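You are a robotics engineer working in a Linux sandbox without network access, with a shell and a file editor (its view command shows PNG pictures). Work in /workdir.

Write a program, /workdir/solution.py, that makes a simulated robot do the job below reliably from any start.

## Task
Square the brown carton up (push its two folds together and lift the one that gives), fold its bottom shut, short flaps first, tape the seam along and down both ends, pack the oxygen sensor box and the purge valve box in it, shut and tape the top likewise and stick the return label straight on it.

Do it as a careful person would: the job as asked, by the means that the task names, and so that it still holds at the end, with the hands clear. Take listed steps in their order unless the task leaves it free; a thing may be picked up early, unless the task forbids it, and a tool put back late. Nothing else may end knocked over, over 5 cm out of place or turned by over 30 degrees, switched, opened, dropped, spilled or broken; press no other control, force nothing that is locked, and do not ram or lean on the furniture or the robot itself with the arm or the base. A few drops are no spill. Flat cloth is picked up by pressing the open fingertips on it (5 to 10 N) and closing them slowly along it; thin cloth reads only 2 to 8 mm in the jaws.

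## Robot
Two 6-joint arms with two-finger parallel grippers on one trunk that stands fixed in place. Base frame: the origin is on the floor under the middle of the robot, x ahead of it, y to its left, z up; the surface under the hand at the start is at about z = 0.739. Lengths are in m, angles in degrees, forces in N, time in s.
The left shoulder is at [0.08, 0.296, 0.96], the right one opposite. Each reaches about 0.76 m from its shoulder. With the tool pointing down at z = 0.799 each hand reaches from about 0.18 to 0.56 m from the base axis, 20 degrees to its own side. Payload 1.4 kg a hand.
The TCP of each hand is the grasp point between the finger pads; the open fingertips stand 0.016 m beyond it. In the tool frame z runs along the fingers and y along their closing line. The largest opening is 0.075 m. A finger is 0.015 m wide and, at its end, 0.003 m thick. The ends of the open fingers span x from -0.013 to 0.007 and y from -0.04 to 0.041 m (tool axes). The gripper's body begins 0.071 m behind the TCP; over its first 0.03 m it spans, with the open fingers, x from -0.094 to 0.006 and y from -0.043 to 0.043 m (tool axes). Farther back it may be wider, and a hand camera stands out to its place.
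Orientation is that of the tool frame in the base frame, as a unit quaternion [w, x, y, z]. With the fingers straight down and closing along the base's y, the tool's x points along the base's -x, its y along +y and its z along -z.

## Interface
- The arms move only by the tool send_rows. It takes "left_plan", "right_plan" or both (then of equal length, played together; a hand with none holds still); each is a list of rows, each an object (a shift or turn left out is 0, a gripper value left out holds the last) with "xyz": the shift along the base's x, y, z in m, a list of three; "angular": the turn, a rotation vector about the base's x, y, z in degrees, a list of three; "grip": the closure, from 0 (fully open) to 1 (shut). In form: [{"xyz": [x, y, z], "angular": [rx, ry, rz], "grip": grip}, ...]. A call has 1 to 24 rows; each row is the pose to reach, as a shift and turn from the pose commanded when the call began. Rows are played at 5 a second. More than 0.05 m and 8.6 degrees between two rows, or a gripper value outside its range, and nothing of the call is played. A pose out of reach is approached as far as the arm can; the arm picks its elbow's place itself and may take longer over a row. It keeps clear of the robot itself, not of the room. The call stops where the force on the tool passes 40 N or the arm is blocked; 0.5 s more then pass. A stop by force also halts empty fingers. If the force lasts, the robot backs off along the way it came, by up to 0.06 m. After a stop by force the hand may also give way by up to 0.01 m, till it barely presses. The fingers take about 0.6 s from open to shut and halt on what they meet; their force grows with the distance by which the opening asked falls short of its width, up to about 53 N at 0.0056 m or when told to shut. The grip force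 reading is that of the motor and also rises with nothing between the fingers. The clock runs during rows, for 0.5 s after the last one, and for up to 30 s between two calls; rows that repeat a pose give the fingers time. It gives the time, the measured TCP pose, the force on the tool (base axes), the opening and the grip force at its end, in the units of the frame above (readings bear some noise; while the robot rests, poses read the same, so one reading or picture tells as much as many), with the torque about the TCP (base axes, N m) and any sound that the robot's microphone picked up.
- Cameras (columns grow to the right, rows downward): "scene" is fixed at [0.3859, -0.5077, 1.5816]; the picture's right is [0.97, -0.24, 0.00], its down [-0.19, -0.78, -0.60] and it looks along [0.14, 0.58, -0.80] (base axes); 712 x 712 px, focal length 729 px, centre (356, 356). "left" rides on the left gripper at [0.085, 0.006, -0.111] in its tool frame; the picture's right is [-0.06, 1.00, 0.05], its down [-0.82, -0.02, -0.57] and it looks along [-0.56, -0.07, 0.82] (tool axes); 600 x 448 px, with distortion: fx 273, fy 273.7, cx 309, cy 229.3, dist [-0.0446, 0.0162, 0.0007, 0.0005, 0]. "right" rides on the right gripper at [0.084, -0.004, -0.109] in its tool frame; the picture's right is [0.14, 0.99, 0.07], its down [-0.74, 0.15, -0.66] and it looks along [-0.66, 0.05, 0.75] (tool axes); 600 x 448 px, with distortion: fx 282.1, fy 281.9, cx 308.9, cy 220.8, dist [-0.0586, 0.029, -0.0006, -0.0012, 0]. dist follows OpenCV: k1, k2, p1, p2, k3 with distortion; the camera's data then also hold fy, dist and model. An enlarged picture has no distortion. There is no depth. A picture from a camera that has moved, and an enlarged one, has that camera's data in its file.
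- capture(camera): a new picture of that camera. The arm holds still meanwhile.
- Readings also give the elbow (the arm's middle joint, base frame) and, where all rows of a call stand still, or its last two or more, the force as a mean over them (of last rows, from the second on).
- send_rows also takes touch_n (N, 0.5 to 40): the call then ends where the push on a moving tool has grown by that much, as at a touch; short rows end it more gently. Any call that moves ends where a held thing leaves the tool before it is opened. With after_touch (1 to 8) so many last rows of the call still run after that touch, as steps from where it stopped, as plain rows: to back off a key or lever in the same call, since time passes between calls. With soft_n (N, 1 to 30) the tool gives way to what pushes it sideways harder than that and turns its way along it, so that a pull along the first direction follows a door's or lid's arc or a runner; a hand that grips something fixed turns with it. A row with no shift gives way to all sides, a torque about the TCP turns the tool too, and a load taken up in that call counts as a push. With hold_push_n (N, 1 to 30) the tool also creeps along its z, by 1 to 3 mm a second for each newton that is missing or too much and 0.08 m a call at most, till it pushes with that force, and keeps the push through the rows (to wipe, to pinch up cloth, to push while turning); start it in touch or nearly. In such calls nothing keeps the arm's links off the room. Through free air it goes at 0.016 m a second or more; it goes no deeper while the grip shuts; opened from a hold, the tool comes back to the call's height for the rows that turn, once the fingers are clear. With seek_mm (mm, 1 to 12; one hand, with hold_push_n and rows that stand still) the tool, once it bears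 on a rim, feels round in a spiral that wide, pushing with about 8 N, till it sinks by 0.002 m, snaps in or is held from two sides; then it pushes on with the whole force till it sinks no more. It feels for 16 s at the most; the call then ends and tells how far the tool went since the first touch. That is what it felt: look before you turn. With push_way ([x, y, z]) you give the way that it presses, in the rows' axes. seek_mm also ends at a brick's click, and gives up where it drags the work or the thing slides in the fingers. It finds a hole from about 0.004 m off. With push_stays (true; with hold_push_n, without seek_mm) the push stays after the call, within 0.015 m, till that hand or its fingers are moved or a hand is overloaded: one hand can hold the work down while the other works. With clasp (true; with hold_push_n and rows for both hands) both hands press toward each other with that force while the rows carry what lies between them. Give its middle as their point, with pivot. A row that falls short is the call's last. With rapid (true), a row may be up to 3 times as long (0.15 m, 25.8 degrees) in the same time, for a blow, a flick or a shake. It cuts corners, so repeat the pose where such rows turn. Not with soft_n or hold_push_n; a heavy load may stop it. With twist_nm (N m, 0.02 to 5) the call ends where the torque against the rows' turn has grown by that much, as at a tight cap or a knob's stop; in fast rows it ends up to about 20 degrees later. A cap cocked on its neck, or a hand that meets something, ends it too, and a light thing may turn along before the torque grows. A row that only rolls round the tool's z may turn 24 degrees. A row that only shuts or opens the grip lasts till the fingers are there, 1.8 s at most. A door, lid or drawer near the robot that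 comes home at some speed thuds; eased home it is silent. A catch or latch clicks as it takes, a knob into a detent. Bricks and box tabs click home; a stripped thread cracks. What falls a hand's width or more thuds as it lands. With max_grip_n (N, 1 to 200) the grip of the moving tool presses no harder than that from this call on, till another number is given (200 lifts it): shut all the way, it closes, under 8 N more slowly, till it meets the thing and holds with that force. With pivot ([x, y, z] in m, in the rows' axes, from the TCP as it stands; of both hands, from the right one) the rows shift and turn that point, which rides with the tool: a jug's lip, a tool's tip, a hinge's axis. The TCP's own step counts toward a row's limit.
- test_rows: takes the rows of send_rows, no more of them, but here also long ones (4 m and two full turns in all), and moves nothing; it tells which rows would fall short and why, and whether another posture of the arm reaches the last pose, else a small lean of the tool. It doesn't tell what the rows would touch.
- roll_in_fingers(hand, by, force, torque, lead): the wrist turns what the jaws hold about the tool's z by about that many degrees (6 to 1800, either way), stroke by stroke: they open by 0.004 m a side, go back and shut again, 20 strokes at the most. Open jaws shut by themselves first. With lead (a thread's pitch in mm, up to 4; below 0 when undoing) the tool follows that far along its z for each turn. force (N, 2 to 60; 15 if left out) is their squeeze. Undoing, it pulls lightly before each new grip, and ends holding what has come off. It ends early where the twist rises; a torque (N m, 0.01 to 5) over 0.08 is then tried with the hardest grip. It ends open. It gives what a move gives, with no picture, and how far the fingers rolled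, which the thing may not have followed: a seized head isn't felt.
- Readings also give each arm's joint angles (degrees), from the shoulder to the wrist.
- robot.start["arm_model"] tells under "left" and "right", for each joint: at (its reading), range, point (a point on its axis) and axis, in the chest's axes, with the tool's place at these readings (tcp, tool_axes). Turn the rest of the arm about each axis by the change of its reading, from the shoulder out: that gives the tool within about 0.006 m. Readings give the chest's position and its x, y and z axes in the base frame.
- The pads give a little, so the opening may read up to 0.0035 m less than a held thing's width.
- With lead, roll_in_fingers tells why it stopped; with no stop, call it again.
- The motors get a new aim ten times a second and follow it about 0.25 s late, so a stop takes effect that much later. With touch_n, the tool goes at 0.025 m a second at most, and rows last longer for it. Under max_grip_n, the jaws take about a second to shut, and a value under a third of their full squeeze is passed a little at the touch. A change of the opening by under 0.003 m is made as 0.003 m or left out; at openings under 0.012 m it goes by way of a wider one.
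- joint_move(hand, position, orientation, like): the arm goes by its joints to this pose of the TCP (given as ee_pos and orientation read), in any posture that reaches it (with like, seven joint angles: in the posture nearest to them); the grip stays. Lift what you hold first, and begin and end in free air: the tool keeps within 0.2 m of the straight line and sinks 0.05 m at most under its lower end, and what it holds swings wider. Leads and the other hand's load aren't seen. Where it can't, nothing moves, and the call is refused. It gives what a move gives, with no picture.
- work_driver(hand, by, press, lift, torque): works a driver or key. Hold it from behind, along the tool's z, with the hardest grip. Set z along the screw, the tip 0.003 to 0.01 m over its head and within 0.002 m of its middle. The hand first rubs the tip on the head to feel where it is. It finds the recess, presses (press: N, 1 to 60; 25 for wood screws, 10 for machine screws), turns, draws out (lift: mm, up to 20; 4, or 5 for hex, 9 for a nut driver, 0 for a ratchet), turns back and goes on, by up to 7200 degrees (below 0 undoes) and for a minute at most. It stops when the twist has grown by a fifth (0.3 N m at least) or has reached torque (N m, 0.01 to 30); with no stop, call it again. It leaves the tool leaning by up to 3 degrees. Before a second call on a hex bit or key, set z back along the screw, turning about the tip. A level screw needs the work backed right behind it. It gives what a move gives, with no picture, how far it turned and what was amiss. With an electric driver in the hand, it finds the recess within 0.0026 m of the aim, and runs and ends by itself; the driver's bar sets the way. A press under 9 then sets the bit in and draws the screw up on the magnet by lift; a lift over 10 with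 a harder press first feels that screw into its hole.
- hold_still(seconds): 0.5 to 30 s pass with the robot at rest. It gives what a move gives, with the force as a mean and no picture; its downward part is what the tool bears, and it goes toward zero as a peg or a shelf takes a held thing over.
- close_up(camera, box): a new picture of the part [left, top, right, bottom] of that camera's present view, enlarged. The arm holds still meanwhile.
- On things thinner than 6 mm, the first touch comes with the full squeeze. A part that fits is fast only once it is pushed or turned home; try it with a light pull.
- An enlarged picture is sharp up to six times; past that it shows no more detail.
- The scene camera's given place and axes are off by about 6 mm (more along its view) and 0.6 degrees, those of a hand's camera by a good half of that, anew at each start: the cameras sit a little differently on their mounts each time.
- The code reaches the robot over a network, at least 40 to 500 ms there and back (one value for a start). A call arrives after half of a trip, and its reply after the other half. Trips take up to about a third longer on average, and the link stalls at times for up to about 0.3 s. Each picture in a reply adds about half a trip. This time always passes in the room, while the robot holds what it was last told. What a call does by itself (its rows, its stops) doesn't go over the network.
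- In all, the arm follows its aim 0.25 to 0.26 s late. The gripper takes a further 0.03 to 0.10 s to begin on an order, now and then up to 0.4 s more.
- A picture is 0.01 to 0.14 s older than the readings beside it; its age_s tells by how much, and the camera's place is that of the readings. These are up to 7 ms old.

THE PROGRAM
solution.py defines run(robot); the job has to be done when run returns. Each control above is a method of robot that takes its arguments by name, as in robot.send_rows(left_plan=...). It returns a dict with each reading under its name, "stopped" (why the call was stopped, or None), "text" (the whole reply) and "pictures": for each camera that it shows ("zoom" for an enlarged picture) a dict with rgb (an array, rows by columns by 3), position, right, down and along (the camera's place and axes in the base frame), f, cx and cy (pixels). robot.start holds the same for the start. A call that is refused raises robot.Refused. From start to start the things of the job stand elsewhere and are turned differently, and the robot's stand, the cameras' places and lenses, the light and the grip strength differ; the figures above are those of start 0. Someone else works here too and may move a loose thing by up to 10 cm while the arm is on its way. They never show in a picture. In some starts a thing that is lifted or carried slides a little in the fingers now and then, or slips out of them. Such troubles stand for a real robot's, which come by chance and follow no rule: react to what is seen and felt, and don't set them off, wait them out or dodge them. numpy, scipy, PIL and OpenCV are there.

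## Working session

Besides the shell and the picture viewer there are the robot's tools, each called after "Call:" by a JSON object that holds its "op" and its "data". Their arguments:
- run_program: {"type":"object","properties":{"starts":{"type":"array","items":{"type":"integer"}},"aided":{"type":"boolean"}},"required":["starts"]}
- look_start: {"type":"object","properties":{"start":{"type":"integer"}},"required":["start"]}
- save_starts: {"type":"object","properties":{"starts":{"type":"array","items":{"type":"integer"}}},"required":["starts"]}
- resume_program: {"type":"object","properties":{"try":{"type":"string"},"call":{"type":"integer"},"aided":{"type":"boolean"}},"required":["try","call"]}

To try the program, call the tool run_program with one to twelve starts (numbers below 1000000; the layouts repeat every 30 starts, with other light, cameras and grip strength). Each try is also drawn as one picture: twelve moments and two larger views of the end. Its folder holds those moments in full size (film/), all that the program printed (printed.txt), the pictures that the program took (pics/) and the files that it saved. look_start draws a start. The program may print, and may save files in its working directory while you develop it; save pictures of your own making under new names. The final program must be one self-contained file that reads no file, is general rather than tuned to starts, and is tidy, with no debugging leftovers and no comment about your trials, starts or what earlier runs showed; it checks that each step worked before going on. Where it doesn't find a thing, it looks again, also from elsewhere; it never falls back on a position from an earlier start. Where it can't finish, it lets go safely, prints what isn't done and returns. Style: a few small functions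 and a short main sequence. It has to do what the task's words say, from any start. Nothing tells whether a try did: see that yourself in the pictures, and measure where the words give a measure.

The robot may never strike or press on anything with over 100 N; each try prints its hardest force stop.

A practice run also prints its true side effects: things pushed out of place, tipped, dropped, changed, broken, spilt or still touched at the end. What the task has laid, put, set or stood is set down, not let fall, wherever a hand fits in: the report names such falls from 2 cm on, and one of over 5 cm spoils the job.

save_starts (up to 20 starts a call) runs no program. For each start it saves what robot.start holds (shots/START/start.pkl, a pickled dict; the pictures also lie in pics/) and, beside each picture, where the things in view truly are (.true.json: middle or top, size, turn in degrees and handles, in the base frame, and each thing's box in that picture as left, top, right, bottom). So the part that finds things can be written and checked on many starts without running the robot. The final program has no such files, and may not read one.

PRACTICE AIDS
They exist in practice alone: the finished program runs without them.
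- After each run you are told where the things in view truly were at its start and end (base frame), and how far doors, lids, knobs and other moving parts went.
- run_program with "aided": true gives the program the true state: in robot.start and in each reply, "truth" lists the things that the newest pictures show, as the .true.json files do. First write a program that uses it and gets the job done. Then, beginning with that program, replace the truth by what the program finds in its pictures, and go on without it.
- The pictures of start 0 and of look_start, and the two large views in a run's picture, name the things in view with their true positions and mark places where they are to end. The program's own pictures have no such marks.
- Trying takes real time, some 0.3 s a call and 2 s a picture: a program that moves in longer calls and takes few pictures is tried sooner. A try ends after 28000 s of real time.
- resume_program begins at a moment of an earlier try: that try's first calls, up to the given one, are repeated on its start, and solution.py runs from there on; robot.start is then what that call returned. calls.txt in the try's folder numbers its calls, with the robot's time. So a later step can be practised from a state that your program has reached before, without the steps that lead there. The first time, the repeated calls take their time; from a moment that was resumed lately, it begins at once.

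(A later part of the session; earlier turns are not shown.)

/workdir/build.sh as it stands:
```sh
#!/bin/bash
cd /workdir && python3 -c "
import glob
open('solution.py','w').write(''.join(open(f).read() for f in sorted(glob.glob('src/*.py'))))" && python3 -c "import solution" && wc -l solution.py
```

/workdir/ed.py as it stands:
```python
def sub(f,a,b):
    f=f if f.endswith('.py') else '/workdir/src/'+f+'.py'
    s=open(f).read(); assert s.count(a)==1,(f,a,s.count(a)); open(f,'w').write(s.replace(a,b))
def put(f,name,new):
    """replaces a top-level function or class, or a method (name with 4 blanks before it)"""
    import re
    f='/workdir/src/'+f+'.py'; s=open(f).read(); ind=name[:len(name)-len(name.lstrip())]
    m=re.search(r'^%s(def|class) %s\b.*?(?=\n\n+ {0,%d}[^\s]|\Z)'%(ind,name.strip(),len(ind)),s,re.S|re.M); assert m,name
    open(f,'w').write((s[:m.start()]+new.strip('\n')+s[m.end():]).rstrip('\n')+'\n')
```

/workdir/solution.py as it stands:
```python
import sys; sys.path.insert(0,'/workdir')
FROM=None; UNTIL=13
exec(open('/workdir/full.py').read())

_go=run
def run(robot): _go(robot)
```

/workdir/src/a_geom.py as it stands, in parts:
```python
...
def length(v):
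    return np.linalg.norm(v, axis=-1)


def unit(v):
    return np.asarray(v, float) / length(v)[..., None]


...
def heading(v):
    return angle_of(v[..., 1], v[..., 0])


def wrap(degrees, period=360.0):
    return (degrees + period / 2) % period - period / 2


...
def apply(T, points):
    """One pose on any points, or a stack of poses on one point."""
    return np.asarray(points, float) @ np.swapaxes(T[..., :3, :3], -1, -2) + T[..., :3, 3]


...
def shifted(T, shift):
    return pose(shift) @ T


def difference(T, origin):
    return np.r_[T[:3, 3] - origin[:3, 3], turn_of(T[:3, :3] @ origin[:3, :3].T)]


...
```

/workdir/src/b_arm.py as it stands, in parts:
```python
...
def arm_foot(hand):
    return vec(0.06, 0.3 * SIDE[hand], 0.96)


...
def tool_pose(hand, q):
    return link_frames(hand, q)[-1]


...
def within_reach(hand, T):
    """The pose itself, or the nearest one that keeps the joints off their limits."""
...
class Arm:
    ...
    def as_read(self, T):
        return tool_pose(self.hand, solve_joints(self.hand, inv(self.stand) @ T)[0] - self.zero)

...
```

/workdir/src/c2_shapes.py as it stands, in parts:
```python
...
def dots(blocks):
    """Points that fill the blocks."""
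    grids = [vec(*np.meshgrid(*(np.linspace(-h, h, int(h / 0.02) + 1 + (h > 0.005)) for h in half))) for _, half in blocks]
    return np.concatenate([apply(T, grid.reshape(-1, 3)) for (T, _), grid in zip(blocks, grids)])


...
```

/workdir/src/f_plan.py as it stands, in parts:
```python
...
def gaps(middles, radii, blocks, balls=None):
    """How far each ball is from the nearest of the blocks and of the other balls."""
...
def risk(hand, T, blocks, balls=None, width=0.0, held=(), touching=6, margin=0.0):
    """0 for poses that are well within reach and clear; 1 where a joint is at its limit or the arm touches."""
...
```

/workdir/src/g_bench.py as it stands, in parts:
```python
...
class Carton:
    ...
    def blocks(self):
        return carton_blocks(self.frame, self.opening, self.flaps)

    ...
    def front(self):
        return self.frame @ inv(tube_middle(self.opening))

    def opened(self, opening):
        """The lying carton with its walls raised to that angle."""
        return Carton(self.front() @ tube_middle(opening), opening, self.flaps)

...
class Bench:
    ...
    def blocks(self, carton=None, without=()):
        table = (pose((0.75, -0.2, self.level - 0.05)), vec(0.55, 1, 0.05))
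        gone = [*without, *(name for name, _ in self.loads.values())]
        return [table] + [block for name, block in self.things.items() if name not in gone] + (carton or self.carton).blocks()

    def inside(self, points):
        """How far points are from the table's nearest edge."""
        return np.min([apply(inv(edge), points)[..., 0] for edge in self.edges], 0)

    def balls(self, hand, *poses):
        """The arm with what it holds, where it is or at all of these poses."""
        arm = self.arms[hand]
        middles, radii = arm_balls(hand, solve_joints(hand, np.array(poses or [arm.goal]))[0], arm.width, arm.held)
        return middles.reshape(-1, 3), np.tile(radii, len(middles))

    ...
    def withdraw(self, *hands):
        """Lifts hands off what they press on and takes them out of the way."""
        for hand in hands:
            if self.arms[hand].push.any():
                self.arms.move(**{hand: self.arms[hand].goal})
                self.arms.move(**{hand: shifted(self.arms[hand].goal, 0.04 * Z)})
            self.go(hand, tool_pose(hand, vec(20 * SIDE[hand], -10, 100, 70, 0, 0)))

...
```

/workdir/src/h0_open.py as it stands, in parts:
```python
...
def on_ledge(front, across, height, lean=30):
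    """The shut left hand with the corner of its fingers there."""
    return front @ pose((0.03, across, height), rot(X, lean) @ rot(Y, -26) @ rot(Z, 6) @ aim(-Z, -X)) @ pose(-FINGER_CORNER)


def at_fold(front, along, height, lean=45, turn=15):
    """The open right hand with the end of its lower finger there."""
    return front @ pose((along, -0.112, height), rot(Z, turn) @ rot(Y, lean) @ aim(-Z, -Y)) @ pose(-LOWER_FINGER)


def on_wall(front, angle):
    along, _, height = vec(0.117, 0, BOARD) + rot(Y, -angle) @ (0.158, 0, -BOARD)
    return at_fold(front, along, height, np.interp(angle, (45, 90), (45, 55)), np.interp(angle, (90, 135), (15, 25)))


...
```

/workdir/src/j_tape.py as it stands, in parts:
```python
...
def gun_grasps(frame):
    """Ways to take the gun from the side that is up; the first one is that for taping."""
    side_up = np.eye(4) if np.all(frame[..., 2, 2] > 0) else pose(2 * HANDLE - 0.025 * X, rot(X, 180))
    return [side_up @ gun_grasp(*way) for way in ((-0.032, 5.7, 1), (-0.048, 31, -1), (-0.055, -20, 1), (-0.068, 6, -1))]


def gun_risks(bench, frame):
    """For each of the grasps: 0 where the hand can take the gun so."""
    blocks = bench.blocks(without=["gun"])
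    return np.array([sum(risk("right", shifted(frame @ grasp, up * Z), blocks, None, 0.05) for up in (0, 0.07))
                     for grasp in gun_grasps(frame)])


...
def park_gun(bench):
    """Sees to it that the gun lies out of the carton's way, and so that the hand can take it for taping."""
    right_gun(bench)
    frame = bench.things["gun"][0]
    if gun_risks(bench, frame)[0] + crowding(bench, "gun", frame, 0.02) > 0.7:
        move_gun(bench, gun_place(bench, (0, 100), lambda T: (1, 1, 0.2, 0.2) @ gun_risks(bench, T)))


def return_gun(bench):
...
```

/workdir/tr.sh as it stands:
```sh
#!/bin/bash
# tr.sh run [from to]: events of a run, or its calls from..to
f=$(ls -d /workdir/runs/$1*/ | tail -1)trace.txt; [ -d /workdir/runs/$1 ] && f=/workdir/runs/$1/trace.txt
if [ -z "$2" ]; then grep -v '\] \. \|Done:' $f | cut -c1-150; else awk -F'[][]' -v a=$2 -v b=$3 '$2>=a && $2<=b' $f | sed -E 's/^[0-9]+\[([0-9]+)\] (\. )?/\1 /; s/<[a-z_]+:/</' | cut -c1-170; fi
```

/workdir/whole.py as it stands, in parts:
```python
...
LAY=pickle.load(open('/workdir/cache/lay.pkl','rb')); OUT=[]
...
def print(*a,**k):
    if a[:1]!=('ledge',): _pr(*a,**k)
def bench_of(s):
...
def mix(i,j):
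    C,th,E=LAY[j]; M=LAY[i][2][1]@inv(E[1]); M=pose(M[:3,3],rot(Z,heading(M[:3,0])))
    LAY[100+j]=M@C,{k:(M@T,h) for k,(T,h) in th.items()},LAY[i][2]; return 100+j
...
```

```bash
cd /workdir && cat src/h0_open.py src/h_turn.py
```

```text
# ---------------------------------------------------- squaring the carton up

LOWER_FINGER, FINGER_CORNER = FINGER_END - 0.025 * Y, FINGER_END + 0.007 * X


def slide_carton(bench, goal):
    """Presses a fingertip of either hand on the flat carton and slides it."""
    arms, paths, beside, down = bench.arms, {}, None, dict(left=-5 * Z, right=-5 * Z)
    frames = [blend(bench.carton.frame, goal, share) for share in np.linspace(0, 1, 4)]
    for hand in HANDS:
        points = [apply(frame, (-0.13 * SIDE[hand], -0.01, 0.003)) for frame in frames]
        paths[hand] = plan_stroke(hand, points, [(bench.blocks(), beside)] * 4, lambda T, k: 1 + T[:, 2, 2], 25)
        beside = bench.balls(hand, *paths[hand])
    for hand in HANDS:
        bench.go(hand, shifted(paths[hand][0], 0.03 * Z), 1)
    arms.move(0.05, **{hand: paths[hand][0] for hand in HANDS})
    arms.press(**down)
    arms.move(0.06, 20, push=down, **paths)
    ends = {hand: path[-1] for hand, path in paths.items()}
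    for _ in range(2):
        lags = {hand: (apply(T, FINGER_END) - arms[hand].tip()) * (1, 1, 0) for hand, T in ends.items()}
        arms.move(0.06, push=down, **{hand: shifted(arms[hand].goal, lag) for hand, lag in lags.items()})
    arms.move(0.06, **ends)
    arms.move(**{hand: shifted(T, 0.04 * Z) for hand, T in ends.items()})
    bench.carton = bench.carton.moved(goal)
    bench.see_carton()


def on_ledge(front, across, height, lean=30):
    """The shut left hand with the corner of its fingers there."""
    return front @ pose((0.03, across, height), rot(X, lean) @ rot(Y, -26) @ rot(Z, 6) @ aim(-Z, -X)) @ pose(-FINGER_CORNER)


def at_fold(front, along, height, lean=45, turn=15):
    """The open right hand with the end of its lower finger there."""
    return front @ pose((along, -0.112, height), rot(Z, turn) @ rot(Y, lean) @ aim(-Z, -Y)) @ pose(-LOWER_FINGER)


def on_wall(front, angle):
    along, _, height = vec(0.117, 0, BOARD) + rot(Y, -angle) @ (0.158, 0, -BOARD)
    return at_fold(front, along, height, np.interp(angle, (45, 90), (45, 55)), np.interp(angle, (90, 135), (15, 25)))


def opening_risk(bench, front):
    """0 where the hands have room to square the carton up, and the left one has the table under it."""
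    poses = dict(left=[on_ledge(front, -0.152, 0, 16), on_ledge(front, -0.135, 0)],
                 right=[at_fold(front, 0.305, 0.03), *(on_wall(front, angle) for angle in (0, 20, 45))])
    return np.maximum(0, 3 - bench.inside(apply(front, (0.03, -0.14, 0))) / 0.012) ** 2 \
        + sum(risk(hand, bench.arms[hand].as_read(T), [], margin=0.01) for hand in HANDS for T in poses[hand])


def hold_ledge(bench):
    """Presses the left fingertip on the strip by which the lower flap juts out; gives the table's height as it feels."""
    arms, front = bench.arms, bench.carton.front()
    bench.go("left", on_ledge(front, -0.152, 0.03, 16), 1)
    arms.move(0.05, left=on_ledge(front, -0.152, -0.004, 16))
    arms.press(left=-5 * Z)
    front[2, 3] = arms["left"].tip()[2]
    arms.move(left=[on_ledge(front, -0.15, height, 16) for height in (0.02, 0.02, 0.0085)])
    arms.move(0.03, left=on_ledge(front, -0.124, 0.0085, 16))
    arms.move(0.005, 15, push=dict(left=front[:3, :3] @ (0, 1, -8)), left=on_ledge(front, -0.124, 0.005, 16))
    arms.move(0.005, 15, push=dict(left=front[:3, :3] @ (0, 2, -12)), left=on_ledge(front, -0.124, 0.005))
    arms.press(left=front[:3, :3] @ (0, 2, -18))
    return front[2, 3]


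def raise_walls(bench):
    """Holds the lower layer down by the ledge of its flap, pushes the right fold at the left one and lifts it, and
    holds it well past upright until the creases have set, so that the carton springs back to square."""
    arms, front, first = bench.arms, bench.carton.front(), bench.carton.opening
    arms["left"].carry(end=FINGER_CORNER)
    arms["right"].carry(end=LOWER_FINGER)
    table = hold_ledge(bench)
    bench.go("right", at_fold(front, 0.305, 0.03), 1 / 3)
    arms.move(0.04, push=dict(right=-1.5 * Z), right=at_fold(front, 0.303, 0.002))
    arms.move(0.03, push=dict(right=-1.5 * Z - 3.5 * front[:3, 0]), right=at_fold(front, 0.285, 0.002))
    for angles in ((5,), (10, 20, 30, 45)):
        if abs(arms["left"].tip()[2] - table - 0.003) > 0.002:
            raise Failed("the finger is not on the flap")
        arms.move(0.04, push=dict(right=-3 * front[:3, 0] * (first < 10)),
                  right=[at_fold(front, 0.115 + SHORT * cosd(a), SHORT * sind(a) - 0.004) for a in angles])
    arms.move(0.12, right=[on_wall(front, angle) for angle in range(50, 141, 6)])
    arms.robot.hold_still(seconds=9)
    arms.move(0.12, right=[on_wall(front, angle) for angle in range(135, 40, -10)])
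    for arm in arms.values():
        arm.carry()
    bench.carton = bench.carton.opened(90)
    arms.move(left=on_ledge(front, -0.126, 0.006))
    arms.move(0.08, grips=dict(right=1), left=on_ledge(front, -0.145, 0.04), right=arms["right"].goal)


def square_up(bench):
    bench.see_carton()
    for slack in (0.012, 0.015, 0.02):
        if bench.carton.opening < 10 and not close_to(bench.carton.frame, bench.spots.flat, slack, 300 * slack):
            slide_carton(bench, bench.spots.flat)
    raise_walls(bench)
    bench.see_carton(*(bench.carton.opened(angle) for angle in (2, 25, 55)))
    if bench.carton.opening < 82:
        raise Failed("the carton did not stay open")


# -------------------------------------------------------- turning the carton

SCOOP = 18.0


def slickness(T, push):
    """0 where the shut fingers press that way with the rubber edge of one pad."""
    along, across, straight = (push @ T[:, :3, :3]).T
    return (along / 0.55) ** 4 + np.maximum(0, 1 - abs(across) / 0.3) ** 2 + (1 - straight)


def lead_carton(bench, pin, *legs):
    """Takes the carton between two fingertips, on a line through `pin`, and leads it through lists of frames."""
    arms, frames = bench.arms, np.array(sum(legs, [bench.carton.frame]))
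    scenes = [(bench.blocks(bench.carton.moved(frame)),) for frame in frames]
    inward = {hand: SIDE[hand] * frames[:, :3, 0] for hand in HANDS}

    def plan(hand):
        def wish(T, k):
            backed_off = risk(hand, shifted(T, -0.03 * inward[hand][k]), []) if k in (0, len(frames) - 1) else 0
            return slickness(T, inward[hand][k]) + np.maximum(0, backed_off - 0.5)

        return plan_stroke(hand, apply(frames, pin - SIDE[hand] * (LONG / 2 + BOARD + 0.002) * X), scenes, wish, 25)

    def tips_at(k, gap=0.0):
        return {hand: shifted(paths[hand][k], -gap * inward[hand][k]) for hand in HANDS}

    paths = {hand: plan(hand) for hand in HANDS}
    for hand, T in tips_at(0, 0.02).items():
        bench.go(hand, T, 1)
    arms.move(0.05, **tips_at(0))
    done = 0
    for count in (1, *map(len, legs)):
        done += count
        arms.move(0.08, push={hand: 8 * inward[hand][done - 1] for hand in HANDS},
                  **{hand: paths[hand][done - count:done] for hand in HANDS})
        if (arms["right"].tip() - arms["left"].tip()) @ inward["left"][done - 1] < LONG - 0.008:
            break
    arms.move(**tips_at(done - 1))
    arms.move(0.08, **tips_at(done - 1, 0.03))
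    bench.carton = bench.carton.moved(frames[done - 1]).at_height(bench.level)
    bench.see_carton(*bench.carton.tumbled())


def shift_carton(bench, goal):
    lead_carton(bench, np.zeros(3), [blend(bench.carton.frame, goal, share) for share in (0.25, 0.5, 0.75, 1)])


def roll_carton(bench):
    """Lifts the carton beside its middle, so that it swings by a quarter turn, and sets it down."""
    middle = bench.carton.balance()
    *rising, end = (bench.carton.tipped(angle, middle).frame for angle in (-27, -54, -90))
    lead_carton(bench, middle + 0.058 * end[2, :3], rising + [shifted(end, 0.06 * Z)], [end])


def plan_pinch(bench, goal):
    """Poses that scoop up the edge of the lying carton's upper flap and tip the carton over its far edge."""
    carton, edge = bench.carton, vec(0, -DEEP / 2 - FLAP, (SHORT + BOARD) / 2)
    end, heel = carton.moved(goal), -edge - FLAP * sind(carton.flaps[4]) * Y
    _, ahead, below = carton.balance() - edge - 0.028 * Y
    raised, leant = carton.tipped(-angle_of(ahead, -below), edge), end.tipped(32, heel)
    stages = [carton.tipped(-SCOOP, edge), raised] \
        + [carton.moved(blend(raised.frame, leant.frame, share)).at_height(bench.level + 0.03) for share in (0, 0.5, 1)] \
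        + [leant, end.tipped(16, heel), end]

    def poses(x):
        grasp = fingertip(edge + vec(x[..., 2], 0.028, 0), rot(Z, x[..., 0]) @ aim(Y, X) @ rot(Z, 180 * (x[..., 1] > 0)))
        path = [stage.frame @ grasp for stage in stages]
        return [shifted(path[0], apply(carton.frame, edge) - apply(stages[0].frame, edge))] + path + [path[-1] @ pose(-0.05 / cosd(x[..., :1]) * Z)]

    def cost(x):
        return sum(risk("left", T, blocks, None, 0.03, (), 24) for T, blocks in zip(poses(x), scenes)) + (x[:, 0] / 150) ** 2 + (x[:, 2] / 0.06) ** 2

    scenes = [bench.blocks(stage) for stage in [carton] + stages + [end]]
    x = search(cost, (-65, -1, -0.03), (65, 1, 0.03), 80, 5)
    return poses(x)


def stand_on_end(bench, goal):
    """Stands the lying carton up, with the end that faces the robot on top."""
    arms, carton = bench.arms, bench.carton
    if carton.stands():
        return
    path = plan_pinch(bench, goal)
    slope = carton.frame[:3, :3] @ rot(X, -SCOOP)
    ready = shifted(path[0], 0.014 * slope[:, 2])
    bench.withdraw("right")
    bench.go("left", shifted(ready, -0.05 * slope[:, 1]), 0.35)
    arms.move(0.08, left=[ready, shifted(ready, 0.025 * Z)])
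    arms.move(0.08, grips=dict(left=1), left=shifted(path[0], 0.06 * Z))
    arms.move(0.1, 30, left=path[1:6])
    arms.move(0.08, 25, left=path[6:-1] + [shifted(path[-2], 0.022 * Z)] * 6 + [path[-2]])
    arms.grip("left", 0.6)
    arms.move(left=path[-1])
    bench.carton = carton.moved(goal)
    bench.see_carton(carton)
    if not bench.carton.stands():
        raise Failed("the carton does not stand on its end")


def turn_over(bench):
    """Lays the carton on its side and then stands it on its bottom."""
    if bench.carton.is_shut():
        bench.carton = bench.carton.reversed()
    for _ in range(7):
        if bench.carton.stands() or close_to(bench.carton.frame, bench.spots.lying, 0.025, 10):
            return stand_on_end(bench, bench.spots.packing)
        if bench.carton.frame[2, 2] > 0.9:
            shift_carton(bench, bench.spots.lying)
        else:
            roll_carton(bench)
    raise Failed("the carton could not be turned over")
```

```bash
cd /workdir && cat > tmp/gm.py <<'EOF'
__name__='t'; exec(open('/workdir/whole.py').read())
import traceback
def info(s):
    T=LAY[s][1]['gun'][0]; h=apply(T,HANDLE-0.04*X)[:2]-arm_foot('right')[:2]; return '(%d %d %d)'%(1000*length(h),heading(h),wrap(heading(T[:3,0])-heading(h)))
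print('real',*[info(s) for s in range(20)])
for a in sys.argv[1:]:
    s=mix(*map(int,a.split(','))); B=bench_of(s); print(a,info(s),gun_risks(B,B.things['gun'][0]).round(1)); OUT.clear()
    try: park_gun(B); OUT.append('#'); return_gun(B)
    except Failed as e: print('  ',[f'{f.name}:{f.lineno}' for f in traceback.extract_tb(e.__traceback__)[1:]],(B.arms['right'].lag()*1000).round())
    print('  ',OUT)
EOF
python3 tmp/gm.py 7,16 11,15 19,14; cat off.py | head -40
```

```text
real (488 -18 52) (423 -47 81) (524 -41 92) (442 -55 44) (496 -20 34) (490 -34 84) (460 -35 -5) (542 -31 15) (531 -44 88) (553 -37 42) (478 -46 53) (492 -42 -12) (435 -28 -9) (537 -26 48) (519 -45 99) (499 -39 92) (496 -29 82) (563 -23 54) (505 -33 65) (518 -31 52)
7,16 (588 -33 85) [38.2 40.1 42.4 39.4]
   ['park_gun:143', 'move_gun:87', 'take_gun:68', 'reach_for:212', 'go:145'] [ 49. -39.  13.]
   ['free_place  1.2', 'clamp r 1mm 16deg', 'way<reach_for right 18/19  spare 1  1.4']
11,15 (580 -48 95) [39.8 48.8 30.7 33.9]
   ['park_gun:143', 'move_gun:87', 'take_gun:68', 'reach_for:212', 'go:145'] [ 35. -39.  11.]
   ['way<reach_for right 18/19  spare 1  1.4']
19,14 (578 -33 92) [35.  41.5 30.  31.4]
   ['park_gun:143', 'move_gun:87', 'take_gun:68', 'reach_for:212', 'go:145'] [ 44. -29.  12.]
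   ['way<reach_for right 18/19  spare 1  1.4']
import sys,types; sys.path.insert(0,'/workdir')
import harness,dev; harness.load(globals()); exec(open('/workdir/exp.py').read())
def note(*a): pass
def fake(carton,things={}):
    arms={h:types.SimpleNamespace(hand=h,goal=tool_pose(h,vec(40*SIDE[h],-20,100,60,0,0)),width=0.0,held=()) for h in HANDS}
    return Bench(arms,0.74,carton.at_height(0.74),dict(things))
def lying(x,y,a,t=0,flaps=np.zeros(8),opening=90): return Carton(pose((x,y,0.9),rot(Z,a)@rot(X,t)),opening,flaps).at_height(0.74)
def layout(s):
    T=dev.truth(s); c=T.get('brown carton')
    if not c: return None
    things={k:(pose((*t['centre'][:2],0.74+t['size'][2]/2),rot(Z,t['yaw'])),np.array(t['size'])/2) for k,n in dict(blue='oxygen sensor box',green='purge valve box',feeder='label feeder',gun='red tape gun').items() for t in [T.get(n)] if t}
    return c['centre'][0],c['centre'][1],c['yaw'],things
class FakeRobot:
    """plays rows without physics"""
    def __init__(s,start): s.start=start; s.r=dict(start); s.n=0; s.T={h:read_pose(start,h) for h in HANDS}; harness.LOG[0]=s
    def send_rows(s,**k):
        s.n+=1
        for h in HANDS:
            if h+'_plan' in k:
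                a=s.A[h]; T=inv(a.stand)@a.goal; q=solve_joints(h,T)[0]; f=link_frames(h,q); T=tool_pose(h,q-a.zero-joint_give(weight_torques(f)+a.burden(f),a.way))
                s.r[h+'_ee_pos']=T[:3,3]; s.r[h+'_orientation']=np.roll(Rotation.from_matrix(T[:3,:3]).as_quat(),1)
                if 'grip' in k[h+'_plan'][-1]: s.r[h+'_grip_width']=max(0.002,0.075*(1-k[h+'_plan'][-1]['grip']))
        return dict(s.r,stopped=None,text='',heard='rip')
    def hold_still(s,**k): s.n+=1; return dict(s.r)
def dry(run,n):
    L=[l for l in harness.readlog(run) if l['n']<=n]; st=[l['reply'] for l in L if 'left_ee_pos' in l['reply']][-1]
    R=FakeRobot(st); A=R.A=Arms(R)
    for h in A: A[h].__dict__.update(L[-1]['arms'][h]); A[h].note(st)
    R.mem=L[-1]['mem']; R.truth={}
    for l in L: harness.Log.note(R,l['reply'])
    W=R.mem['W']; things={k:(W@pose(t['centre'],rot(Z,t['yaw'])),np.array(t['size'])/2) for k,n in dict(blue='oxygen sensor box',green='purge valve box',feeder='label feeder',label='return label',gun='red tape gun').items() for t in [R.truth.get(n)] if t}
    return R,A,Bench(A,R.mem['C'][2,3],Carton(*harness.true_carton(R,globals(),None)),things)
def note(what,hand,value,least=0.0):
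    if not what.startswith('bend'): print(f'  {what} {hand} {value:.2f}')
def cached(s):
    vs,T,C,W,raw=pickle.load(open(f'/workdir/cache/{s}.pkl','rb')); out=[]
    for d in vs:
        v=View.__new__(View); v.__dict__.update(d); out.append(v); v.maps={}; v.tones=np.log(cv2.GaussianBlur(v.rgb,(0,0),0.7).astype(np.float32)+60)
    true={k:(W@pose(t['centre'],rot(Z,t['yaw'])),np.array(t['size'])/2) for k,n in dict(NAMES,leaflet='leaflet').items() for t in [T.get(n) or dev.truth(s).get(n)] if t}
    return out,true,C,raw
```

```bash
cd /workdir && cat > tmp/gm2.py <<'EOF'
__name__='t'; exec(open('/workdir/whole.py').read())
Spots=lambda B:None
for a in '2 7 8 9 13 14 17 7,16 11,15 19,14'.split():
    s=mix(*map(int,a.split(','))) if ',' in a else int(a); B=bench_of(s); F=B.things['gun'][0]; arm=B.arms['right']; u=unit((arm_foot('right')-F[:3,3])*(1,1,0))
    out=[]
    for d in (0,0.015,0.03):
        G=shifted(F,d*u); r=gun_risks(B,G); g=G@gun_grasps(G)[r.argmin()]; T=inv(arm.stand)@g; e=difference(within_reach('right',T),T)
        out.append('%.1f[%d] %dmm %ddeg'%(r.min(),r.argmin(),1000*length(e[:3]),length(e[3:])))
    print(a,' | '.join(out))
EOF
python3 tmp/gm2.py; for r in 137_start47 137_start32 137_start38; do ./tr.sh $r | grep '^1\[\|^12\['; done
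```

```text
2 2.6[2] 0mm 0deg | 0.4[2] 0mm 0deg | 0.0[2] 0mm 0deg
7 0.0[1] 0mm 0deg | 0.0[1] 0mm 0deg | 0.0[1] 0mm 0deg
8 5.4[3] 0mm 1deg | 1.6[3] 0mm 0deg | 0.2[3] 0mm 0deg
9 0.0[1] 0mm 0deg | 0.0[1] 0mm 0deg | 0.0[1] 0mm 0deg
13 0.0[1] 0mm 0deg | 0.0[1] 0mm 0deg | 0.0[1] 0mm 0deg
14 1.2[2] 0mm 0deg | 0.1[2] 0mm 0deg | 0.0[2] 0mm 0deg
17 0.5[1] 0mm 0deg | 0.0[1] 0mm 0deg | 0.0[1] 0mm 0deg
7,16 38.2[0] 0mm 13deg | 26.7[0] 0mm 9deg | 17.3[0] 0mm 6deg
11,15 30.7[2] 0mm 10deg | 20.4[2] 0mm 7deg | 12.3[2] 0mm 4deg
19,14 30.0[2] 0mm 10deg | 19.8[2] 0mm 7deg | 11.7[2] 0mm 4deg
1[36] STEP laying the tape gun ready
1[38] found gun 0.70 gun off 1 2 3, 1 tilt 0
12[580] STEP putting the tape gun back
12[582] found gun 0.67 gun off 5 4 2, 1 tilt 0
12[592] found gun 0.87 gun off 0 1 1, -0 tilt 0
1[36] STEP laying the tape gun ready
1[36] cost way<reach_for right 21/22  spare 1  1.55
1[38] found gun 0.80 gun off 7 0 -1, 0 tilt 0
12[593] STEP putting the tape gun back
12[595] found gun 0.91 gun off 1 3 1, 0 tilt 0
12[603] cost way<turn_to right 0/19  spare 1  1.52
12[605] found gun 0.89 gun off 1 2 1, -0 tilt 0
1[35] STEP laying the tape gun ready
1[35] cost way<reach_for right 21/22  spare 1  1.54
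1[37] found gun 0.78 gun off 3 -2 -2, 0 tilt 0
1[40] cost way<put_gun right 0/9  spare 2  1.16
12[579] STEP putting the tape gun back
12[582] found gun 0.86 gun off -1 1 4, 0 tilt 0
12[591] cost way<turn_to right 0/12  spare 1  1.43
12[593] found gun 0.88 gun off 0 0 -2, -0 tilt 0
```

```bash
cd /workdir && python3 - <<'EOF'
from ed import *
sub('g_bench','''            self.go(hand, tool_pose(hand, vec(20 * SIDE[hand], -10, 100, 70, 0, 0)))''','''            near, far = (tool_pose(hand, vec(yaw * SIDE[hand], -10, 100, 70, 0, 0)) for yaw in (20, 50))
            self.go(hand, near if risk(hand, near, [], self.balls(OTHER[hand])) < 0.3 else far)''')
EOF
cat src/l_label.py; cat > tmp/cs.py <<'EOF'
__name__='t'; exec(open('/workdir/whole.py').read())
for a in sys.argv[1:]:
    s=mix(*map(int,a.split(','))) if ',' in a else int(a); OUT.clear(); B=bench_of(s); c=Carton(B.spots.flat); f=c.front()
    P=dots(c.blocks()+c.opened(136).blocks()); d=f[:2,3]-arm_foot('left')[:2]
    poses = dict(left=[on_ledge(f, -0.152, 0, 16), on_ledge(f, -0.135, 0)],right=[at_fold(f, 0.305, 0.03), *(on_wall(f, angle) for angle in (0, 20, 45))])
    print(a,OUT[:1],'%.3f %.0f %.0f'%(length(d),heading(d),heading(f[:3,0])-heading(d)),{k:int(1000*gaps(P,0,[B.things[k]]).min()) for k in ('leaflet','feeder','label')},'inside %.3f %.3f'%(B.inside(f[:3,3]),B.inside(apply(f,(0.03,-0.14,0)))),[round(float(risk(h,B.arms[h].as_read(T),[],margin=0.01)),1) for h in HANDS for T in poses[h]])
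EOF
python3 tmp/cs.py 1 3,1 11,1 8,1 14,1 8 14 3
```

```text
# ----------------------------------------------------------------- labelling

PINCH = vec(-0.043, 0, 0)


def laying_down(place):
    """The label's frames on its way onto a place: its far end, which droops, comes down first."""
    stops = ((-0.04, 0.09, 8), (-0.016, 0.075, 8), (-0.016, 0.066, 8), (-0.034, 0.04, 5), (-0.042, 0.008, 3))
    return [place @ pose((along, 0, height), rot(Y, slope)) @ pose(-PINCH) for along, height, slope in stops]


def label_grasp(turn, slope, camera_way):
    """A pinch of the label's free end that bends it but does not twist it."""
    return fingertip(PINCH, rot(Y, slope) @ rot(Z, turn) @ aim(X, -Y) @ rot(Z, 180 * (camera_way > 0)))


def feeder_risk(bench, places):
    """0 where the shut carton, standing at these places, leaves the hand room at the feeder."""
    middles, radii = bench.balls("left", bench.things["label"][0] @ pose(-0.04 * X) @ label_grasp(-15, 36, -1))
    room = gaps(spread_out(inv(places), middles), radii, [(np.eye(4), vec(LONG / 2, SHORT / 2, DEEP) + BOARD)]).min(-1)
    return np.maximum(0, 1 - room / 0.025) ** 2


def plan_label_grasp(bench, label, place):
    """The pinch that best suits both the feeder and the place."""
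    blocks, widths = bench.blocks(), (0.04, 0.04, 0, 0, 0, 0.01)
    frames = [label, label @ pose(-0.04 * X), label @ pose((-0.03, 0, 0.1))] + laying_down(place)[::2]

    def cost(x):
        return (x[:, 0] / 70) ** 2 + ((x[:, 1] - 22) / 35) ** 2 + sum(
            risk("left", frame @ label_grasp(*x.T), blocks, None, width, (), 12) for frame, width in zip(frames, widths))

    return label_grasp(*search(cost, (-70, 15, -1), (70, 50, 1), 60, 5))


def dab(bench, points):
    """Presses the right fingertip on points of the carton, one after the other, and stays on the last."""
    arms, scene = bench.arms, (bench.blocks(), bench.balls("left"))
    for T in plan_stroke("right", points, [scene] * len(points), lambda T, k: 1 + T[:, 2, 2]):
        if arms["right"].push.any():
            arms.move(right=shifted(arms["right"].goal, 0.02 * Z))
        bench.go("right", shifted(T, 0.02 * Z), 1)
        arms.move(0.05, right=T)
        arms.press(right=-8 * Z)


def peel_label(bench, place):
    """Pinches the end of the label that juts out of the feeder and lifts it off."""
    arms, fed = bench.arms, bench.things["feeder"][0] @ pose((-0.026, 0, FEEDER[2]))
    bench.things["label"] = fed, LABEL
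    bench.find("label", "left", [], 0.12)
    label = bench.things.pop("label")[0]
    label[2, 3] = fed[2, 3]
    grasp = plan_label_grasp(bench, label, place)
    bench.go("left", label @ pose(-0.04 * X) @ grasp, 0.48)
    arms.move(0.05, left=label @ grasp)
    if length(arms["left"].lag()) > 0.007:
        raise Failed("the fingers did not get round the label")
    arms.move(0.015, grips=dict(left=0.87), left=shifted(label @ grasp, 0.012 * Z))
    with suppress(Stopped):
        arms.grip("left", 1)
    drooping = apply(inv(grasp) @ pose(PINCH, rot(Y, 15)), vec((0.03, 0.06, 0.085), 0, 0))
    arms["left"].carry(balls=np.c_[drooping, np.full(3, 0.035)])
    bench.loads["left"] = "label", grasp
    arms.move(0.05, grips=dict(left=1), left=[label @ pose(shift) @ grasp for shift in ((-0.01, 0, 0.02), (-0.03, 0, 0.1))])


def stick_label(bench):
    if not (bench.loads or close_to(bench.carton.frame, bench.spots.labelling, 0.025, 15)):
        shift_carton(bench, bench.spots.labelling)
    arms, place = bench.arms, bench.carton.face() @ pose(0.043 * Y)
    if not bench.loads:
        peel_label(bench, place)
    way = [frame @ bench.loads["left"][1] for frame in laying_down(place)]
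    bench.go("left", way[0])
    arms.move(0.05, left=way[1:])
    arms["left"].carry()
    bench.loads.clear()
    dab(bench, [apply(place, (0.03, 0, 0.002))])
    arms.grip("left", 0.85)
    arms.move(0.04, left=shifted(way[-1], place[:3, :3] @ (-0.048, 0, 0.004)))
    bench.withdraw("left")
    dab(bench, apply(place, [(along, across, 0.002) for along in (0.045, 0, -0.045) for across in (-0.024, 0.024)]))
    bench.withdraw("right")
    bench.things["label"] = place, LABEL
    bench.find("label", "left", [], 0.08)
    if not close_to(bench.things["label"][0], place, 0.03, 8):
        raise Failed("the label is not straight on the carton")
1 ['choose_spot  4.1'] 0.629 -55 -55 {'leaflet': 17, 'feeder': 18, 'label': 32} inside 0.200 0.057 [0.0, 0.3, 0.0, 0.0, 0.0, 0.0]
3,1 ['choose_spot  28.8'] 0.641 -58 -57 {'leaflet': 6, 'feeder': 8, 'label': 21} inside 0.207 0.064 [1.4, 1.5, 0.0, 0.0, 0.0, 0.0]
11,1 ['choose_spot  2.8'] 0.706 -51 -66 {'leaflet': 38, 'feeder': 25, 'label': 45} inside 0.179 0.035 [0.0, 0.0, 0.0, 0.0, 0.0, 0.0]
8,1 ['choose_spot  1.6'] 0.668 -55 -60 {'leaflet': 24, 'feeder': 25, 'label': 46} inside 0.178 0.035 [0.0, 0.0, 0.0, 0.0, 0.0, 0.0]
14,1 ['choose_spot  7.2'] 0.609 -53 -51 {'leaflet': 18, 'feeder': 18, 'label': 34} inside 0.205 0.062 [0.0, 1.0, 0.0, 0.0, 0.0, 0.0]
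8 ['choose_spot  3.3'] 0.680 -55 -66 {'leaflet': 98, 'feeder': 19, 'label': 24} inside 0.183 0.042 [0.0, 0.0, 0.0, 0.0, 0.0, 0.0]
14 ['choose_spot  3.5'] 0.633 -53 -58 {'leaflet': 58, 'feeder': 28, 'label': 33} inside 0.220 0.078 [0.0, 0.0, 0.0, 0.0, 0.0, 0.0]
3 ['choose_spot  2.6'] 0.686 -58 -64 {'leaflet': 80, 'feeder': 25, 'label': 38} inside 0.235 0.093 [0.0, 0.0, 0.0, 0.0, 0.0, 0.0]
```

```bash
cd /workdir && cat src/c2_shapes.py src/i_flaps.py
```

```text
# -------------------------------------------------------------------- shapes

BOARD, LONG, SHORT, DEEP, FLAP, SLOT = 0.0035, 0.24, 0.17, 0.101, 0.0865, 0.007
FRONT, RIGHT, BACK, LEFT = range(4)
BOXES = {"green": vec(0.0435, 0.0255, 0.0215), "blue": vec(0.061, 0.0215, 0.0185)}
GUN, FEEDER, LABEL = vec(0.154, 0.063, 0.029), vec(0.059, 0.06, 0.0375), vec(0.057, 0.038, 0.0002)
GUN_FACE = [(pose((-0.0865, -0.0175, 0)), vec(0.064, 0.0095, 0.0147))] \
    + [(pose((0.037, 0.01, 0.026), rot(Z, angle)), vec(0.0375, 0.01, 0.0005)) for angle in range(0, 180, 30)]
GUN_BACK = [(pose((-0.095, -0.0175, 0)), vec(0.055, 0.0095, 0.0147)),
            (pose((0.037, 0.031, -0.023)), vec(0.026, 0.01, 0.0005))]
LABEL_WHITE = [(pose(-0.0105 * X), vec(0.0485, 0.038, 0.0002))]


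def tube_middle(opening):
    """The carton's frame, from the outside of its front wall: x along that wall, y away from the working end, z inwards."""
    return pose(BOARD * Z + SHORT / 2 * vec(cosd(opening), 0, sind(opening)))


def wall_frames(opening):
    """The middle of each wall in the carton's frame: x along the wall, y along the tube, z inwards."""
    rise = SHORT * vec(cosd(opening), 0, sind(opening))
    a, b = (-LONG * X - rise) / 2, (LONG * X - rise) / 2
    creases = (a, b, b + rise, a + rise, a)
    return [pose((creases[k] + creases[k + 1]) / 2, rot(-Y, angle)) @ pose(-BOARD / 2 * Z)
            for k, angle in enumerate((0, opening, 180, 180 + opening))]


def flap_frame(walls, end, side, angle):
    """On a flap's crease: x along it, y as on its wall while it is unfolded, z inwards."""
    return walls[side] @ pose(end * (DEEP / 2 - BOARD * (side % 2)) * Y, rot(X, end * angle))


def carton_blocks(frame, opening, flaps=np.zeros(8)):
    walls, blocks = wall_frames(opening), []
    for side, span in enumerate((LONG, SHORT, LONG, SHORT)):
        blocks.append((frame @ walls[side], vec(span, DEEP, BOARD) / 2))
        for end, angle in ((-1, flaps[side]), (1, flaps[4 + side])):
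            blocks.append((frame @ flap_frame(walls, end, side, angle) @ pose(end * FLAP / 2 * Y),
                           vec(span - SLOT, FLAP, BOARD) / 2))
    return blocks


def corners(low, high):
    return np.array([(x, y, z) for x in (low[0], high[0]) for y in (low[1], high[1]) for z in (low[2], high[2])])


def dots(blocks):
    """Points that fill the blocks."""
    grids = [vec(*np.meshgrid(*(np.linspace(-h, h, int(h / 0.02) + 1 + (h > 0.005)) for h in half))) for _, half in blocks]
    return np.concatenate([apply(T, grid.reshape(-1, 3)) for (T, _), grid in zip(blocks, grids)])


def arm_hulls(hand, q, width):
    """The arm as convex pieces, each given by its corners."""
    frames = link_frames(hand, q)
    sections = ((0.016, -0.007, 0.003), (-0.024, -0.04, 0.011), (-0.056, -0.09, 0.027))
    hand_pieces = [[(x, side * (width / 2 + y), z) for z, back, thick in sections[k:k + 2]
                    for x in (back, 0.007) for y in (0, thick)] for side in (-1, 1) for k in (0, 1)]
    hand_pieces += [corners((-0.094, -0.047, -0.09), (0.007, 0.047, -0.055)),
                    corners((-0.076, -0.032, -0.2), (-0.012, 0.032, -0.09)),
                    corners((-0.02, -0.008, -0.13), (0.08, 0.008, -0.114)),
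                    corners((0.072, -0.018, -0.135), (0.104, 0.018, -0.103))]
    return [apply(frames[6], piece) for piece in hand_pieces] + [
        apply(frames[3], corners((-0.035, -0.04, -0.035), (0.108, 0.04, 0.1))),
        apply(frames[2], corners((-0.04, -0.04, 0.0), (0.25, 0.04, 0.095))),
        apply(frames[1], corners((-0.04, -0.045, -0.04), (0.04, 0.045, 0.3)))]


# --------------------------------------------------------- folding the flaps

PUSH_OFF, CREASE_TORQUES, SPRINGY_ANGLE = 0.005, (0.39, 0.24, 0.39, 0.24), 29


def folding_spot(bench):
    return bench.spots.top_up if bench.carton.reversed().is_shut() else bench.spots.bottom_up


def centre_carton(bench):
    if not close_to(bench.carton.frame, folding_spot(bench), 0.022, 6):
        shift_carton(bench, folding_spot(bench))


def plan_crease(bench, hand, square, side, most, beside):
    """A pinch of a flap from above, in the frame of its crease, with which it can be tilted in that far."""
    now = bench.carton, bench.carton.flaps[side]
    stages = ((*now, 0.05, 0.04), (*now, 0, 0.04), (square, most, 0, 0), (square, most / 2, 0.05, 0.04))

    def grasp(x):
        return fingertip(vec(x[..., 2], -0.06, 0), aim(x[..., :1] * X + Y, np.sign(x[..., 1:2]) * X))

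    def cost(x):
        return x[:, 0] ** 2 + (x[:, 2] / 0.08) ** 2 + sum(
            risk(hand, carton.hinge(side, angle) @ shifted(grasp(x), -off * Y),
                 bench.blocks(carton.folded([side], angle)), beside, width, (), 24) for carton, angle, off, width in stages)

    return grasp(search(cost, (-1.2, -1, -0.05), (1.2, 1, 0.05), 60, 4))


def crease(bench, most, spot=None, **sides):
    """Pinches a flap with one hand or one with each, draws the carton to its place by them and tilts them so far
    that they keep half of that angle. Tells whether they were free to follow."""
    arms, carton, grasps, beside = bench.arms, bench.carton, {}, None
    square = Carton(folding_spot(bench) if spot is None else spot, 90, carton.flaps)
    tilted, kept = (square.folded(sides.values(), angle) for angle in (most, most / 2))

    def pinches(first, last, off=0.0):
        flaps = np.linspace(first.flaps, last.flaps, 1 if first is last else 7)
        return {hand: list(first.hinge(side, flaps[:, side]) @ pose(-off * Y) @ grasps[hand])
                for hand, side in sides.items()}

    bench.withdraw(*(hand for hand in HANDS if OTHER[hand] in sides))
    for hand, side in sides.items():
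        grasps[hand] = plan_crease(bench, hand, square, side, most, beside)
        beside = bench.balls(hand, carton.hinge(side, carton.flaps[side]) @ grasps[hand])
    for hand, (T,) in pinches(carton, carton, 0.05).items():
        bench.go(hand, T, 0.5)
    arms.move(0.1, **pinches(carton, carton))
    if min(arms.grip(hand, 1) for hand in sides) < 0.001:
        raise Failed("the hand missed the flap")
    arms.move(0.06, 20, **pinches(square, square))
    arms.move(0.06, 30, push=dict.fromkeys(sides, -5 * Z), **pinches(square, tilted))
    free = max(length(arms[hand].lag()) for hand in sides) < 0.015
    kept = kept if free else square
    arms.robot.hold_still(seconds=4 if free else 0.5)
    arms.move(0.06, 30, **pinches(tilted, kept))
    for hand in sides:
        arms.grip(hand, 0.5)
    arms.move(**pinches(kept, kept, 0.05))
    bench.carton = kept
    bench.see_carton()
    return free


class Fold:
    """One hand's way over the outside of a flap, in its own half and clear of the other hand's fold."""

    def __init__(self, bench, hand, side, radius, last, beside=None, ending=None):
        self.hand, self.side, self.radius, self.torque = hand, side, radius, CREASE_TORQUES[side]
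        self.carton = Carton(bench.carton.frame, 90, bench.carton.flaps)
        self.angle = self.rest = bench.carton.flaps[side]
        self.angles = np.linspace(18, last, round(last / 18))
        outward = -self.carton.hinge(side, 0)[:3, 2]

        def wish(T, k):
            middles, radii = arm_balls(hand, solve_joints(hand, T)[0], 0.0)
            own_half = np.min(((middles - self.carton.frame[:3, 3]) @ outward - radii)[..., :HAND_BALLS], -1)
            return np.maximum(0, 0.6 - own_half / 0.015) ** 2 + (ending(T) if ending and self.angles[k] == last else 0)

        scenes = [(bench.blocks(self.carton.folded((side, side - 2), angle)),
                   beside and bench.balls(beside.hand, beside.place(angle))) for angle in self.angles]
        self.path = plan_stroke(hand, [self.carton.on_flap(side, a, radius, PUSH_OFF) for a in self.angles], scenes, wish)

    def place(self, angle, off=PUSH_OFF):
        step = np.interp(angle, self.angles[[0, -1]], (0, len(self.path) - 1.001))
        lean = blend(self.path[int(step)], self.path[int(step) + 1], step % 1)[:3, :3]
        return fingertip(self.carton.on_flap(self.side, angle, self.radius, off), lean)

    def push(self):
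        share = np.clip((self.angle - self.rest) / SPRINGY_ANGLE, 0, 1)
        return share * self.torque / self.radius * self.carton.hinge(self.side, self.angle - 3)[:3, 2]

    def keeps_up(self, arms):
        """Learns how stiff the crease is from how far the arm yields to it."""
        lag, usual = arms[self.hand].lag(), CREASE_TORQUES[self.side]
        per_newton = arms[self.hand].give(self.carton.hinge(self.side, self.angle)[:3, 2])
        missing = lag @ per_newton / (per_newton @ per_newton + 4e-6)
        self.torque = max(0.88 * usual, self.torque + self.radius * missing)
        if self.torque > 3.5 * usual or length(lag) > 0.04:
            raise Failed("a flap did not fold")
        return lag @ unit(per_newton) < 0.006


def bend(bench, folds, last):
    """Leads both fingertips round their creases together, so that their pushes balance."""
    arms, first = bench.arms, min(fold.rest for fold in folds)
    for fold in folds:
        bench.go(fold.hand, within_reach(fold.hand, fold.place(fold.rest, 0.035)), 1)
    arms.move(0.06, **{fold.hand: fold.place(fold.rest, 0.008) for fold in folds})
    for angle in np.linspace(min(first + 5, last), last, int((last - first) / 9) + 1):
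        for fold in folds:
            fold.angle = max(angle, fold.rest + min(SPRINGY_ANGLE, angle - first))
        for _ in range(4):
            arms.move(0.06, push={fold.hand: fold.push() for fold in folds},
                      **{fold.hand: fold.place(fold.angle) for fold in folds})
            if all([fold.keeps_up(arms) for fold in folds]):
                break


def fold_short_flaps(bench):
    """Bends them just so far past level that they spring back to level."""
    for side in (LEFT, RIGHT):
        if bench.carton.flaps[side] < 18 and not crease(bench, 58, right=side):
            crease(bench, -24, left=BACK, right=FRONT)
            raise Failed("a long flap was in the way of a short one")
    for last in (158, 167, 175):
        centre_carton(bench)
        left = Fold(bench, "left", LEFT, 0.06, last)
        right = Fold(bench, "right", RIGHT, 0.06, last, left)
        bend(bench, (left, right), last)
        bench.arms.robot.hold_still(seconds=5)
        for angles in ((140, 120, 100), (75, 50)):
            bench.arms.move(0.08, **{fold.hand: [fold.place(angle) for angle in angles] for fold in (left, right)})
        bench.carton = left.carton.folded((LEFT, RIGHT), 92)
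        bench.see_carton()
        if min(bench.carton.flaps[[LEFT, RIGHT]]) > 86:
            return
    raise Failed("the short flaps do not stay down")


def fold_long_flaps(bench):
    """Folds them and leaves the left hand on them, a finger on either side of the seam."""
    for side in (BACK, FRONT):
        if bench.carton.flaps[side] < 12:
            crease(bench, 41, left=side)
    centre_carton(bench)
    bench.carton = bench.carton.folded((BACK, FRONT), np.minimum(bench.carton.flaps[[BACK, FRONT]], 50))
    arms, face = bench.arms, bench.carton.face()

    def hold(across, tilt):
        return face @ fingertip(vec(0, across, PUSH_OFF), rot(X, -tilt) @ aim(X - Z, -X))

    holding = arm_balls("left", solve_joints("left", hold(0, 0))[0], 0.03)
    left = Fold(bench, "left", BACK, 0.066, 90, None, lambda T: np.sum((T - hold(0.02, 20))[:, :3, :3] ** 2, (1, 2)))
    right = Fold(bench, "right", FRONT, 0.054, 90, left, lambda T: risk("right", T, [], holding))
    bend(bench, (left, right), 90)
    bench.carton = bench.carton.folded(range(4), 90)
    arms.move(0.03, push=dict(left=left.push(), right=1.3 * right.push()), left=hold(0.016, 8), right=right.place(90))
    arms.move(0.08, push=dict(left=left.push()), grips=dict(left=0.6), left=hold(0, 8))
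    arms.move(0.02, 15, push=dict(left=1.7 * left.push()), left=hold(0, 0), right=right.place(90))
    arms.move(0.1, right=shifted(right.place(90) @ pose(-0.05 * Z), 0.02 * Z))
    arms.press(left=-22 * Z)
    view = bench.look("right", apply(face, 0.06 * X), face[:3, :3] @ (1, -0.2, 0.8), 0.3)
    share, seen = match_carton([view], bench.carton)
    _, across, up = apply(inv(seen.face()), arms["left"].tip())
    if share < 0.5 or abs(across) > 0.013 or abs(up) > 0.015:
        raise Failed("the hand does not hold both long flaps down")
```

```bash
cd /workdir && ./build.sh && python3 - <<'EOF'
import ast,re,collections
s=open('solution.py').read(); t=ast.parse(s)
words=collections.Counter(re.findall(r'\w+',s))
names=set()
for n in ast.walk(t):
    if isinstance(n,(ast.FunctionDef,ast.ClassDef)): names.add(n.name)
    if isinstance(n,ast.Name) and isinstance(n.ctx,ast.Store): names.add(n.id)
    if isinstance(n,ast.Attribute) and isinstance(n.ctx,ast.Store): names.add(n.attr)
    if isinstance(n,ast.arg): names.add(n.arg)
print('once',[n for n in names if words[n]<2]); print({k:words[k] for k in ('trim','Slipped','give','swing','settle','read_joints','as_read')})
for f in ast.walk(t):
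    if isinstance(f,ast.FunctionDef):
        loads={n.id for n in ast.walk(f) if isinstance(n,ast.Name) and isinstance(n.ctx,ast.Load)}
        st={n.id for n in ast.walk(f) if isinstance(n,ast.Name) and isinstance(n.ctx,ast.Store)}|{a.arg for a in f.args.args}
        u=st-loads-{'_','self'}
        if u: print(f.name,u)
L=[len(l) for l in s.splitlines()]; print([sum(x>k for x in L) for k in (120,125,130,135,140)])
EOF
which black yapf autopep8 ruff pyflakes
```

```text
2150 solution.py
once ['inner', 'run', 'read_joints']
{'trim': 2, 'Slipped': 2, 'give': 2, 'swing': 5, 'settle': 2, 'read_joints': 1, 'as_read': 2}
outline {'inner'}
[42, 21, 10, 4, 4]which: no black in (/usr/local/sbin:/usr/local/bin:/usr/sbin:/usr/bin:/sbin:/bin)
which: no yapf in (/usr/local/sbin:/usr/local/bin:/usr/sbin:/usr/bin:/sbin:/bin)
which: no autopep8 in (/usr/local/sbin:/usr/local/bin:/usr/sbin:/usr/bin:/sbin:/bin)
which: no ruff in (/usr/local/sbin:/usr/local/bin:/usr/sbin:/usr/bin:/sbin:/bin)
which: no pyflakes in (/usr/local/sbin:/usr/local/bin:/usr/sbin:/usr/bin:/sbin:/bin)
```

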